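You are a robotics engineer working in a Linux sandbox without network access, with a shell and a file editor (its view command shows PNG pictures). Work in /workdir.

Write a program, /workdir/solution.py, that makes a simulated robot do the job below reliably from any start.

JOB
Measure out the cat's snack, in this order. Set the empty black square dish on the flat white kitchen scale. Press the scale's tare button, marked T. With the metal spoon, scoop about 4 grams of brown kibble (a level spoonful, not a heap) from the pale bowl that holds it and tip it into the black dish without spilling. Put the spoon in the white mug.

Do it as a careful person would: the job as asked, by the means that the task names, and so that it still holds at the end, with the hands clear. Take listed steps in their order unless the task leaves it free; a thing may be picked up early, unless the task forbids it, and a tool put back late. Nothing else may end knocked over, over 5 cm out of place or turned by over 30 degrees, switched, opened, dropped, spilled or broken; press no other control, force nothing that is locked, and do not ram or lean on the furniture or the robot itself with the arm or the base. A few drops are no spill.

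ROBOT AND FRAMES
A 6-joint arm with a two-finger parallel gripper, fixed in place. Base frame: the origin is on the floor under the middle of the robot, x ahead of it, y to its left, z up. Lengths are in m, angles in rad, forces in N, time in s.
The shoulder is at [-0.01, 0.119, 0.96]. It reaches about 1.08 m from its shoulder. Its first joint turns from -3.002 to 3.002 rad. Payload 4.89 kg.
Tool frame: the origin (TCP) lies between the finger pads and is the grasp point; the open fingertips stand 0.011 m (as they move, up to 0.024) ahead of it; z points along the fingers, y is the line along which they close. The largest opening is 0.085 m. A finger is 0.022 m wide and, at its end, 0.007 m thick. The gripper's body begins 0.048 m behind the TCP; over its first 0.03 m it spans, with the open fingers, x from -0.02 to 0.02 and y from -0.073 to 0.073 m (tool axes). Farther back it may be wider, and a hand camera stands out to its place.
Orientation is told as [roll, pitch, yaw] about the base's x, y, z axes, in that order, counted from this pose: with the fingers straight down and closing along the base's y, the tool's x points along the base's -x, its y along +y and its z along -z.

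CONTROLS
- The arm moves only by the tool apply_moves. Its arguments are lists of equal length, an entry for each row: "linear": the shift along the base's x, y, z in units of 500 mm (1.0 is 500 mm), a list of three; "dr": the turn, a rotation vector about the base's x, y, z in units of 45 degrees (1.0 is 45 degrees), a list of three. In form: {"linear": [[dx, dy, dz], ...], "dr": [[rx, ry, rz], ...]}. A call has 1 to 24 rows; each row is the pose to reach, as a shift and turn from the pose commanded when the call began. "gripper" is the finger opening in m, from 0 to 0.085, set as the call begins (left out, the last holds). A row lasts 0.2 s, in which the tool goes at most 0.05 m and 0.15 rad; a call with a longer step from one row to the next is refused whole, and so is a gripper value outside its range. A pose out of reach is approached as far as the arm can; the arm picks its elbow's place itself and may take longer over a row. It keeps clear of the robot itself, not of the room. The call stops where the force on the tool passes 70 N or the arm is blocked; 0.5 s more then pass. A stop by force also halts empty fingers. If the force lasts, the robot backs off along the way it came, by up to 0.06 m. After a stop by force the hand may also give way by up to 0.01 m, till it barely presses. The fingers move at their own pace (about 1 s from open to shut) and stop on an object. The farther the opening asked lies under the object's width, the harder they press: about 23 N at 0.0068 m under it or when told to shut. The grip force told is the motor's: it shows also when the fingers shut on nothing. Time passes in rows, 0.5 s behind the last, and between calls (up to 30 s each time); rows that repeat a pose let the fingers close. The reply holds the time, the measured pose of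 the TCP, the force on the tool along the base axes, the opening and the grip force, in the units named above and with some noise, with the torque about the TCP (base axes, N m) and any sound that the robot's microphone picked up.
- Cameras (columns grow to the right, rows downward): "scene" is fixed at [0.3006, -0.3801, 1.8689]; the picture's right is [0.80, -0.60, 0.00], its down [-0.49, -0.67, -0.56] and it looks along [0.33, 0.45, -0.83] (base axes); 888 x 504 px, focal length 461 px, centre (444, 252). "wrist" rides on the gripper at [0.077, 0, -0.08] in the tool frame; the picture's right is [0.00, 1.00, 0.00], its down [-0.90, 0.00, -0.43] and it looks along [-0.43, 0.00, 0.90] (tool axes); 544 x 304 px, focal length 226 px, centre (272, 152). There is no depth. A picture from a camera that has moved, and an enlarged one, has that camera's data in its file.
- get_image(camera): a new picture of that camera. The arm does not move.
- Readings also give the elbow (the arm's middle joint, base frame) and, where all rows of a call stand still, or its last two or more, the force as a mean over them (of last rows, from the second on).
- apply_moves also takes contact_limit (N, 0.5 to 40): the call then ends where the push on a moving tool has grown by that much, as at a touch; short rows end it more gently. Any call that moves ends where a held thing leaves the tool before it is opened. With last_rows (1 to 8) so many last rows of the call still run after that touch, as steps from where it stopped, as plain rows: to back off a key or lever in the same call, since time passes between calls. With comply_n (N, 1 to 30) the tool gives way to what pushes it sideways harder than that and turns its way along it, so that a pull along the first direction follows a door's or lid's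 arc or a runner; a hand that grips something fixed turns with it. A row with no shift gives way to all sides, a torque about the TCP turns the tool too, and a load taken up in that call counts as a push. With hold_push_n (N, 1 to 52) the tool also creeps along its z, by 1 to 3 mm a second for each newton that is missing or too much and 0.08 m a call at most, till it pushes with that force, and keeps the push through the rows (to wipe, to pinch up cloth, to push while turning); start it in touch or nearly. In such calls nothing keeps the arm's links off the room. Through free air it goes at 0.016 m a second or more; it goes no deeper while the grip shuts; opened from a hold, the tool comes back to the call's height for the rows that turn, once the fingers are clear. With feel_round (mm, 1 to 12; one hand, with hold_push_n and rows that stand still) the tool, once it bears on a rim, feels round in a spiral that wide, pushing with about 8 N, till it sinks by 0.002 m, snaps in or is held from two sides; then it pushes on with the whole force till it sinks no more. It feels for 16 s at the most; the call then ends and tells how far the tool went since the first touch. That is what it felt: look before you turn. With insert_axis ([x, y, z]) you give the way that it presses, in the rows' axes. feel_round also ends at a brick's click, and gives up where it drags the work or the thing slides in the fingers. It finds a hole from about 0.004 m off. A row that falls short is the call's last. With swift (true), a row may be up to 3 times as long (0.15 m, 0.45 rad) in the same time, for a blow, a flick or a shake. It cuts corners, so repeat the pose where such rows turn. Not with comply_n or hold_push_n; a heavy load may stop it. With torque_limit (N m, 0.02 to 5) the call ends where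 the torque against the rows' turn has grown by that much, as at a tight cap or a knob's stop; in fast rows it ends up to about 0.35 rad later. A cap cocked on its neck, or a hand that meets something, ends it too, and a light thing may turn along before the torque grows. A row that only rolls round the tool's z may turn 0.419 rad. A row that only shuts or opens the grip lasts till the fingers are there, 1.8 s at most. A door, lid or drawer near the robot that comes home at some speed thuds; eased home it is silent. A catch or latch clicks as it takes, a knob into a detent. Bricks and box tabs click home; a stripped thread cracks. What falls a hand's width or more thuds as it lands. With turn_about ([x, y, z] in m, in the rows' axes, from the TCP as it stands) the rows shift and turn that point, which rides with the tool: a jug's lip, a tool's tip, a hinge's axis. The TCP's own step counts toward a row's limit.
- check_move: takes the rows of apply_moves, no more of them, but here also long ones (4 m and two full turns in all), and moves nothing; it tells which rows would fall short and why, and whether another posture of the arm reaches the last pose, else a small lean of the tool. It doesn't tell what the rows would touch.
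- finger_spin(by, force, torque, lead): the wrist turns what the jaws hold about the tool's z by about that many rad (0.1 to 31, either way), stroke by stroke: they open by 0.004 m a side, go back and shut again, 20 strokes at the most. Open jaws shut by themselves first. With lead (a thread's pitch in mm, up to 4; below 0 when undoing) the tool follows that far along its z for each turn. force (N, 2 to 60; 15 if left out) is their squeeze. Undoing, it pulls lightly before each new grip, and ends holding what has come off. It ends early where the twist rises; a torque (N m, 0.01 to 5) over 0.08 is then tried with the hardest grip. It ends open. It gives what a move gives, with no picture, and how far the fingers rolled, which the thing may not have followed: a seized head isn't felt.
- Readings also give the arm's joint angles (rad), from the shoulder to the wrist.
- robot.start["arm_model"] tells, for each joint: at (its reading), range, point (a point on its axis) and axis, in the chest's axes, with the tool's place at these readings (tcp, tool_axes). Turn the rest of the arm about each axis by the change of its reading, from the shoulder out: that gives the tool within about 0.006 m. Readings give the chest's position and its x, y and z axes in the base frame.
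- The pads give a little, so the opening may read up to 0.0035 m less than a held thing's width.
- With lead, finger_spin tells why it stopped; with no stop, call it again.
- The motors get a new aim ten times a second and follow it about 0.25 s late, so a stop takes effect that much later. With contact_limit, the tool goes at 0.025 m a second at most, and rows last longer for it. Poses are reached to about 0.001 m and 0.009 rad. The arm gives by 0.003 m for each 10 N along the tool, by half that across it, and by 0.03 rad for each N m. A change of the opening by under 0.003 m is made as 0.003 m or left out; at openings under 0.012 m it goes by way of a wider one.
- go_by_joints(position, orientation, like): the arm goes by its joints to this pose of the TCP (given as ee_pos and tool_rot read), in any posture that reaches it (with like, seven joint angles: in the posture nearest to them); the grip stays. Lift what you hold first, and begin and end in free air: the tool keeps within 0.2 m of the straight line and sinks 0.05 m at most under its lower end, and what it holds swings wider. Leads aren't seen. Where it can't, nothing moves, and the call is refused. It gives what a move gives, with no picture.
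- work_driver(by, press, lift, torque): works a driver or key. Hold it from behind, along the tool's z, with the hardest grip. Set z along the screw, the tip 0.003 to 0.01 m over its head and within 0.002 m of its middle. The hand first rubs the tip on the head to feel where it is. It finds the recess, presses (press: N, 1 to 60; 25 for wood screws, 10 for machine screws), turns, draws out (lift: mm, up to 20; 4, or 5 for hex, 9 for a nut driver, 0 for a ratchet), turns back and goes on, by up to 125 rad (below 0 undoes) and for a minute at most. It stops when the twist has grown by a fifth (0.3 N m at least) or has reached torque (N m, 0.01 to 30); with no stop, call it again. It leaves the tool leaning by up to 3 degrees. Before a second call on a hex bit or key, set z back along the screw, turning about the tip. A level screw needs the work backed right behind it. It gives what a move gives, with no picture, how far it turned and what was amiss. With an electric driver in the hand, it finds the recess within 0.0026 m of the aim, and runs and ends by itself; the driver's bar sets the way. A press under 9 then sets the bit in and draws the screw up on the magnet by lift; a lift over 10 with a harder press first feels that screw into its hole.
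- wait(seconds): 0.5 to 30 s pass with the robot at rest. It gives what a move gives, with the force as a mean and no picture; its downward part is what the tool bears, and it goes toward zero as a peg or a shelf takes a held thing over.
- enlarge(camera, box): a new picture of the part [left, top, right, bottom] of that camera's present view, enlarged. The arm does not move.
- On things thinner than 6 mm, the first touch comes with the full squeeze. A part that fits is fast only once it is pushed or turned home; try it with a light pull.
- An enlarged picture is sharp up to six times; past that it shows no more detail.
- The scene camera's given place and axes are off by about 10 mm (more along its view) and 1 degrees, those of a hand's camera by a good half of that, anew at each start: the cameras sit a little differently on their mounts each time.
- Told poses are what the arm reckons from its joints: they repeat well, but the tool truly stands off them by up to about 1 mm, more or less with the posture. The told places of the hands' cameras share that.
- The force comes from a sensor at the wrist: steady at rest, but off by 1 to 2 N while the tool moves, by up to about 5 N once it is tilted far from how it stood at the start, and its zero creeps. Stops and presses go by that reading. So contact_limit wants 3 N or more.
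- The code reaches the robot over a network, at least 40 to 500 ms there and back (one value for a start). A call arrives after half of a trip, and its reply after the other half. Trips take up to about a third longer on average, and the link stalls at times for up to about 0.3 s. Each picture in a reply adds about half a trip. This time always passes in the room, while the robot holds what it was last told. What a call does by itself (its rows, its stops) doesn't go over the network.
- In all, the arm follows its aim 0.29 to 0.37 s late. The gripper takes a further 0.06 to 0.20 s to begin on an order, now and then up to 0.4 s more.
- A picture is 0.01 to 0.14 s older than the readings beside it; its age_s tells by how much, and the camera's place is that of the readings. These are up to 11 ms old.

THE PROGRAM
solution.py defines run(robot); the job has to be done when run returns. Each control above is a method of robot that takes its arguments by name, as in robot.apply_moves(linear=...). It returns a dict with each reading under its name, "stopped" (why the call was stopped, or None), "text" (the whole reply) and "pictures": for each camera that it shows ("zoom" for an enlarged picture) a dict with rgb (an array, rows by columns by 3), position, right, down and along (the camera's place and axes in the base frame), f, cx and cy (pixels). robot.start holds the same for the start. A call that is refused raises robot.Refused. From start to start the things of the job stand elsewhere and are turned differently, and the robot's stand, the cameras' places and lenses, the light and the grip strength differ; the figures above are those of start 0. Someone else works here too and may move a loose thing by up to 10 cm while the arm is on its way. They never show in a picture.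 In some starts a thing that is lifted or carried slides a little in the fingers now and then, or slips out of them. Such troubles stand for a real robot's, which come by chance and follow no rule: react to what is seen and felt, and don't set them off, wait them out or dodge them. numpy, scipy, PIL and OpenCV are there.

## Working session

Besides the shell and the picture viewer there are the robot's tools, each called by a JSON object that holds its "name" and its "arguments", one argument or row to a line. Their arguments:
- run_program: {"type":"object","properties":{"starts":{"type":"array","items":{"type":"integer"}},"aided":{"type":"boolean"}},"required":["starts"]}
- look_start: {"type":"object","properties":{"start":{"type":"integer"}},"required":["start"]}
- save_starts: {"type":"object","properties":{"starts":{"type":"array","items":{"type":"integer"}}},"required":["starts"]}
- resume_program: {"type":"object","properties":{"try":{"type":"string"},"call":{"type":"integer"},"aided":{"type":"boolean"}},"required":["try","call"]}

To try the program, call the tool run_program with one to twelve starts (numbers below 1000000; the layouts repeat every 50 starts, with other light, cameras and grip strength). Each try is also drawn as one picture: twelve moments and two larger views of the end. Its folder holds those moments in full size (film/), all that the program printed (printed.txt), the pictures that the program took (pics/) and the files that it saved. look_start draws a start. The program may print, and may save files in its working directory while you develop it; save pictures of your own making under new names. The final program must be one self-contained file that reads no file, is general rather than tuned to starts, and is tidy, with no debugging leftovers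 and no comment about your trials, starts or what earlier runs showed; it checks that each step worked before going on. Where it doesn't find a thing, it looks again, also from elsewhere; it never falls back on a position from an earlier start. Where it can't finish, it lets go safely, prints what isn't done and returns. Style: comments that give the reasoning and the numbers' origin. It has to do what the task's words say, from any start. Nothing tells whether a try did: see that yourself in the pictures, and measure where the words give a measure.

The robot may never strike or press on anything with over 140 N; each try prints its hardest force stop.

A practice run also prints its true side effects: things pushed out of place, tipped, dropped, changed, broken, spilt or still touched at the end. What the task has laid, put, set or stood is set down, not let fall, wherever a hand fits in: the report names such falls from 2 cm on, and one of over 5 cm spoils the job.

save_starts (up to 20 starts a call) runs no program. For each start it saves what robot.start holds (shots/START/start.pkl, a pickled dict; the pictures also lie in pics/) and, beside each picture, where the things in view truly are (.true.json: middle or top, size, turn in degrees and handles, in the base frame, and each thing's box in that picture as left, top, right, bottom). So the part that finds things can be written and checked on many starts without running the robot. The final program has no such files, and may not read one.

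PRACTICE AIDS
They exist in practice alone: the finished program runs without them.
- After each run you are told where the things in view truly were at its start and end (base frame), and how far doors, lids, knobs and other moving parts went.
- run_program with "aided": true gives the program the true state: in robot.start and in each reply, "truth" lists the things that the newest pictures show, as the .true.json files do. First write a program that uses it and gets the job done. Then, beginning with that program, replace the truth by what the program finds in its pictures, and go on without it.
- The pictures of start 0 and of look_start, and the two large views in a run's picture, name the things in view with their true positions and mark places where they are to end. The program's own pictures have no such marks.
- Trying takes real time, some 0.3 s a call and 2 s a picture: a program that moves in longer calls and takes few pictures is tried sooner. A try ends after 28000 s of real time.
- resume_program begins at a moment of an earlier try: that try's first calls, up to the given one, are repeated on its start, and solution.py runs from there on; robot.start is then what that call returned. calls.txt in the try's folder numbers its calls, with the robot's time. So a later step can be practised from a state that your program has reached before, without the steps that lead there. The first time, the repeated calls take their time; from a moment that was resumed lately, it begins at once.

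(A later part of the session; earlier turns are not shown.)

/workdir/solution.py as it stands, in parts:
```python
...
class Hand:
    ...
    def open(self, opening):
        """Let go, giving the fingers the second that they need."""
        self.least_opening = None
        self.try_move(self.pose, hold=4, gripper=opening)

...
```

View /workdir/view/a.png

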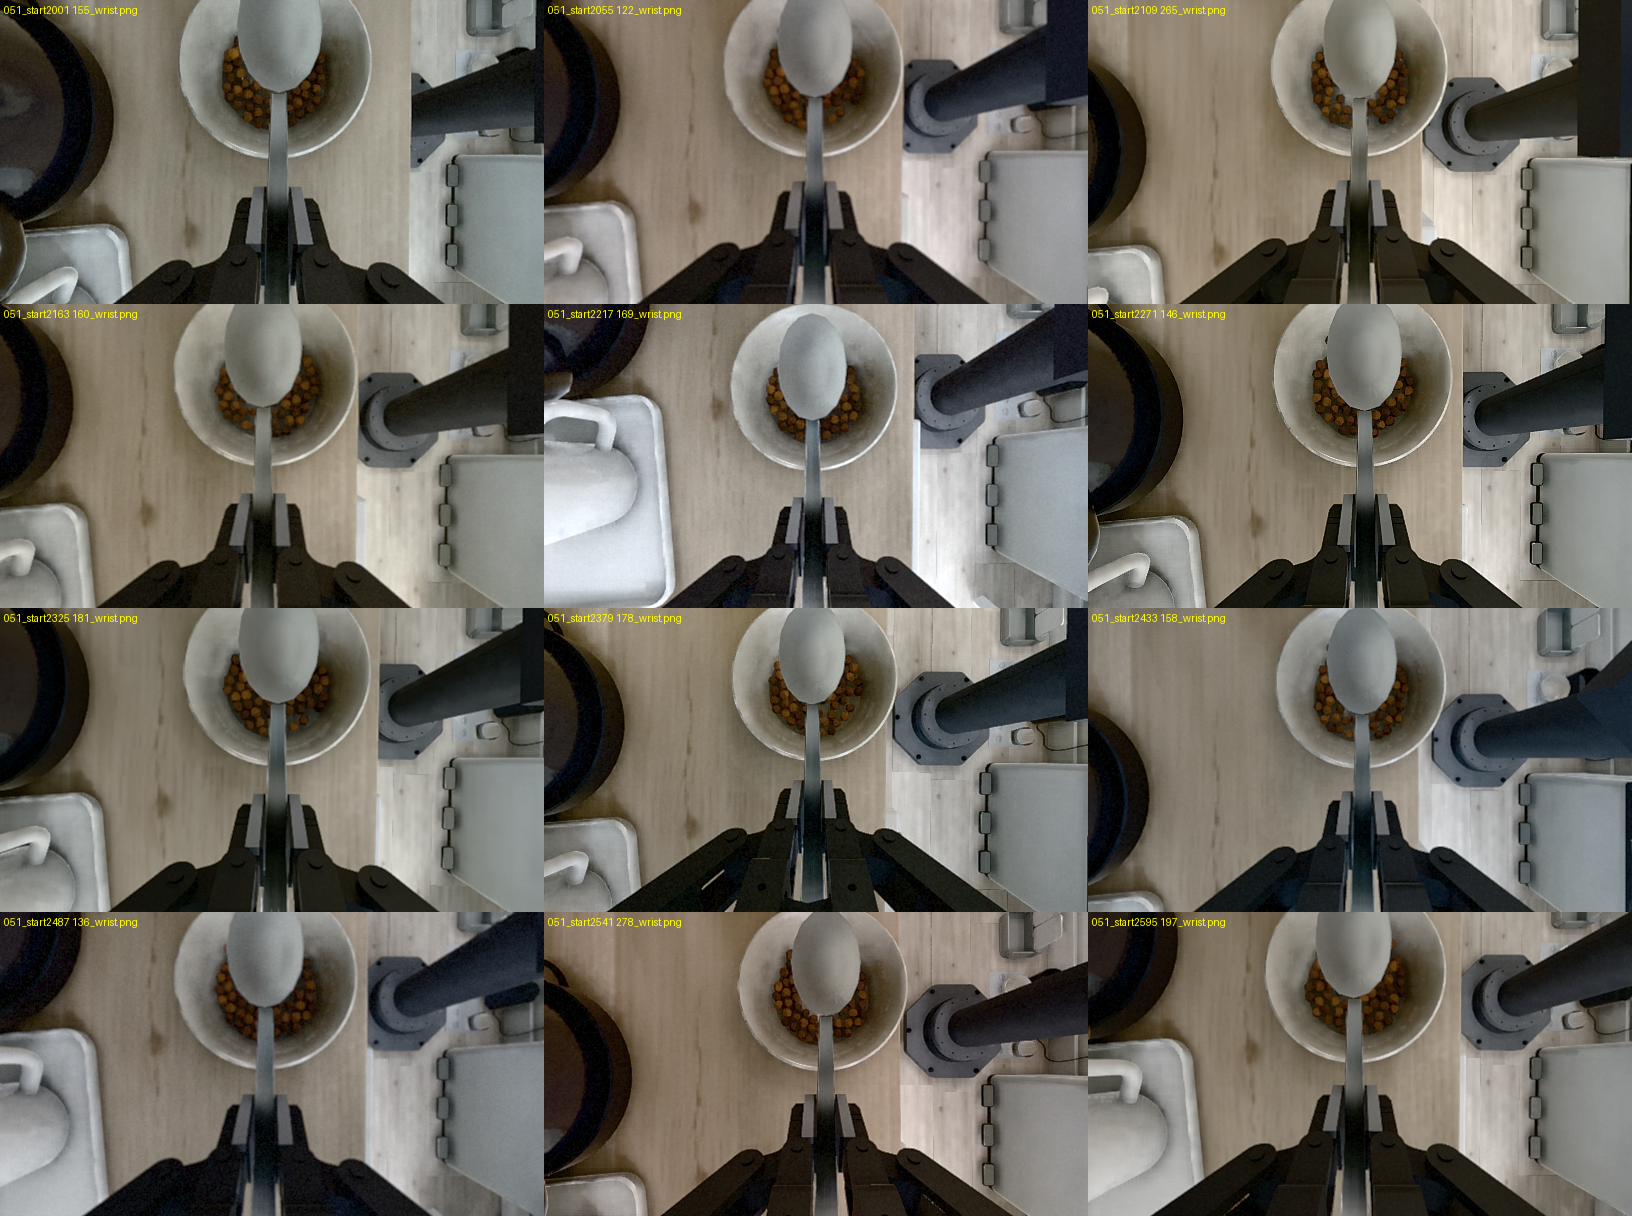

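View /workdir/runs/051_start2379/film.png

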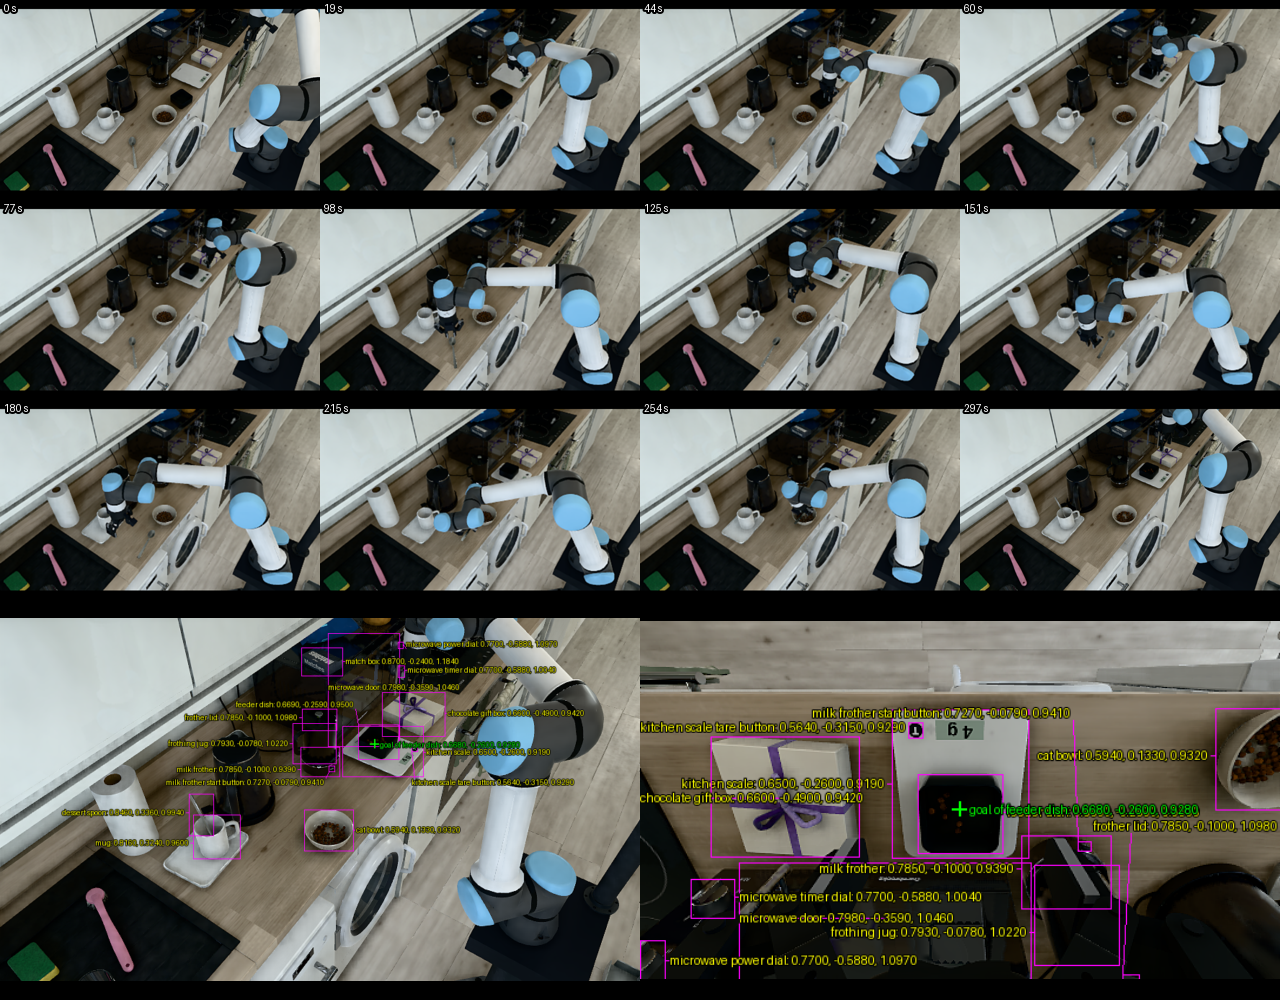

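```bash
cd /workdir && python - <<'E'
import glob
from PIL import Image, ImageDraw
runs=sorted(glob.glob('runs/051_*'))
W=Image.new('RGB',(480*4,380*3))
for i,r in enumerate(runs):
    f=sorted(glob.glob(r+'/film/*.png'))[-1]
    im=Image.open(f).convert('RGB'); w,h=im.size
    im=im.crop((int(w*0.36),int(h*0.18),int(w*0.76),int(h*0.74))).resize((480,380),Image.BICUBIC).point(lambda v:int(255*(v/255)**0.7))
    ImageDraw.Draw(im).text((4,4),r[5:],fill=(255,255,0))
    W.paste(im,((i%4)*480,(i//4)*380))
W.save('view/a.png'); print(w,h)
E
cmp solution.py runs/051_start2595/solution.py && echo "solution.py is the tested build"
```

```text
640 400
solution.py is the tested build
```

View /workdir/view/a.png

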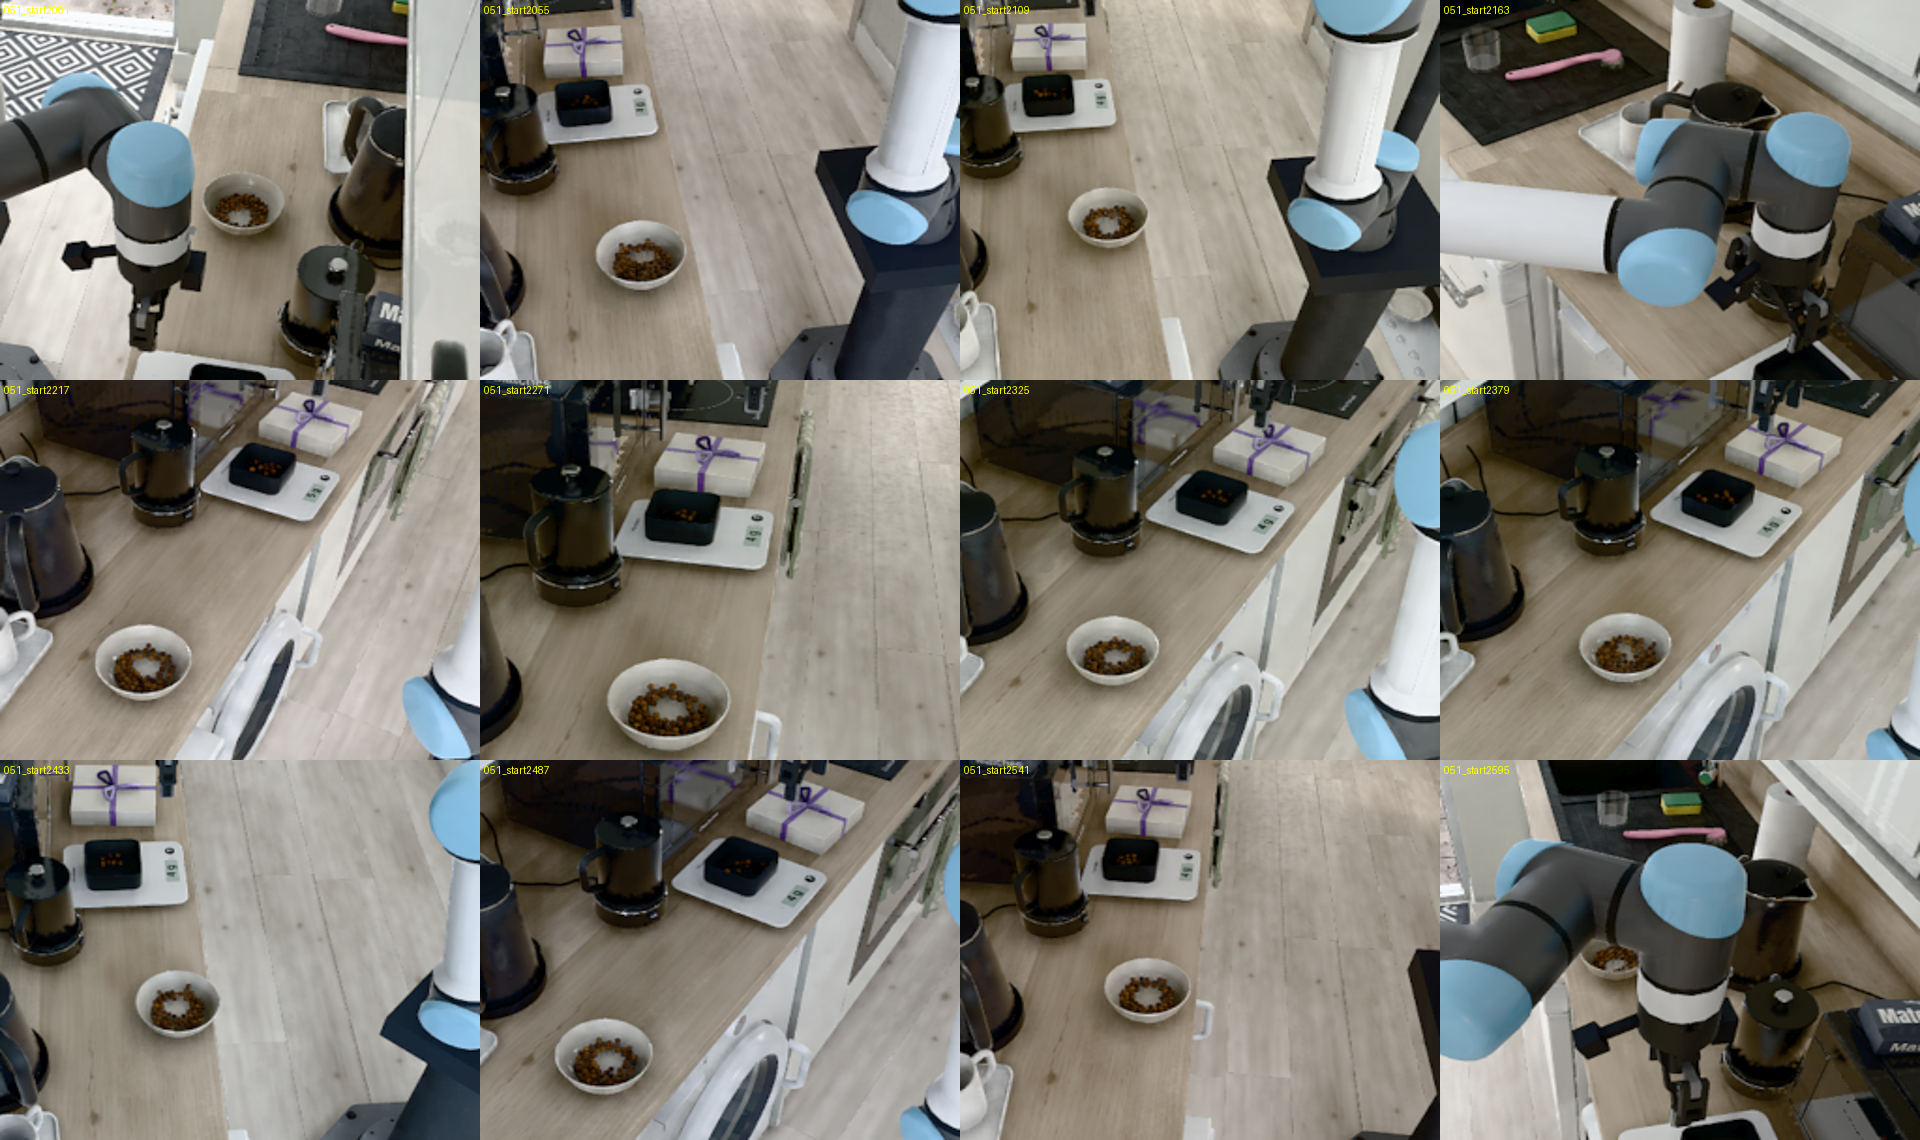

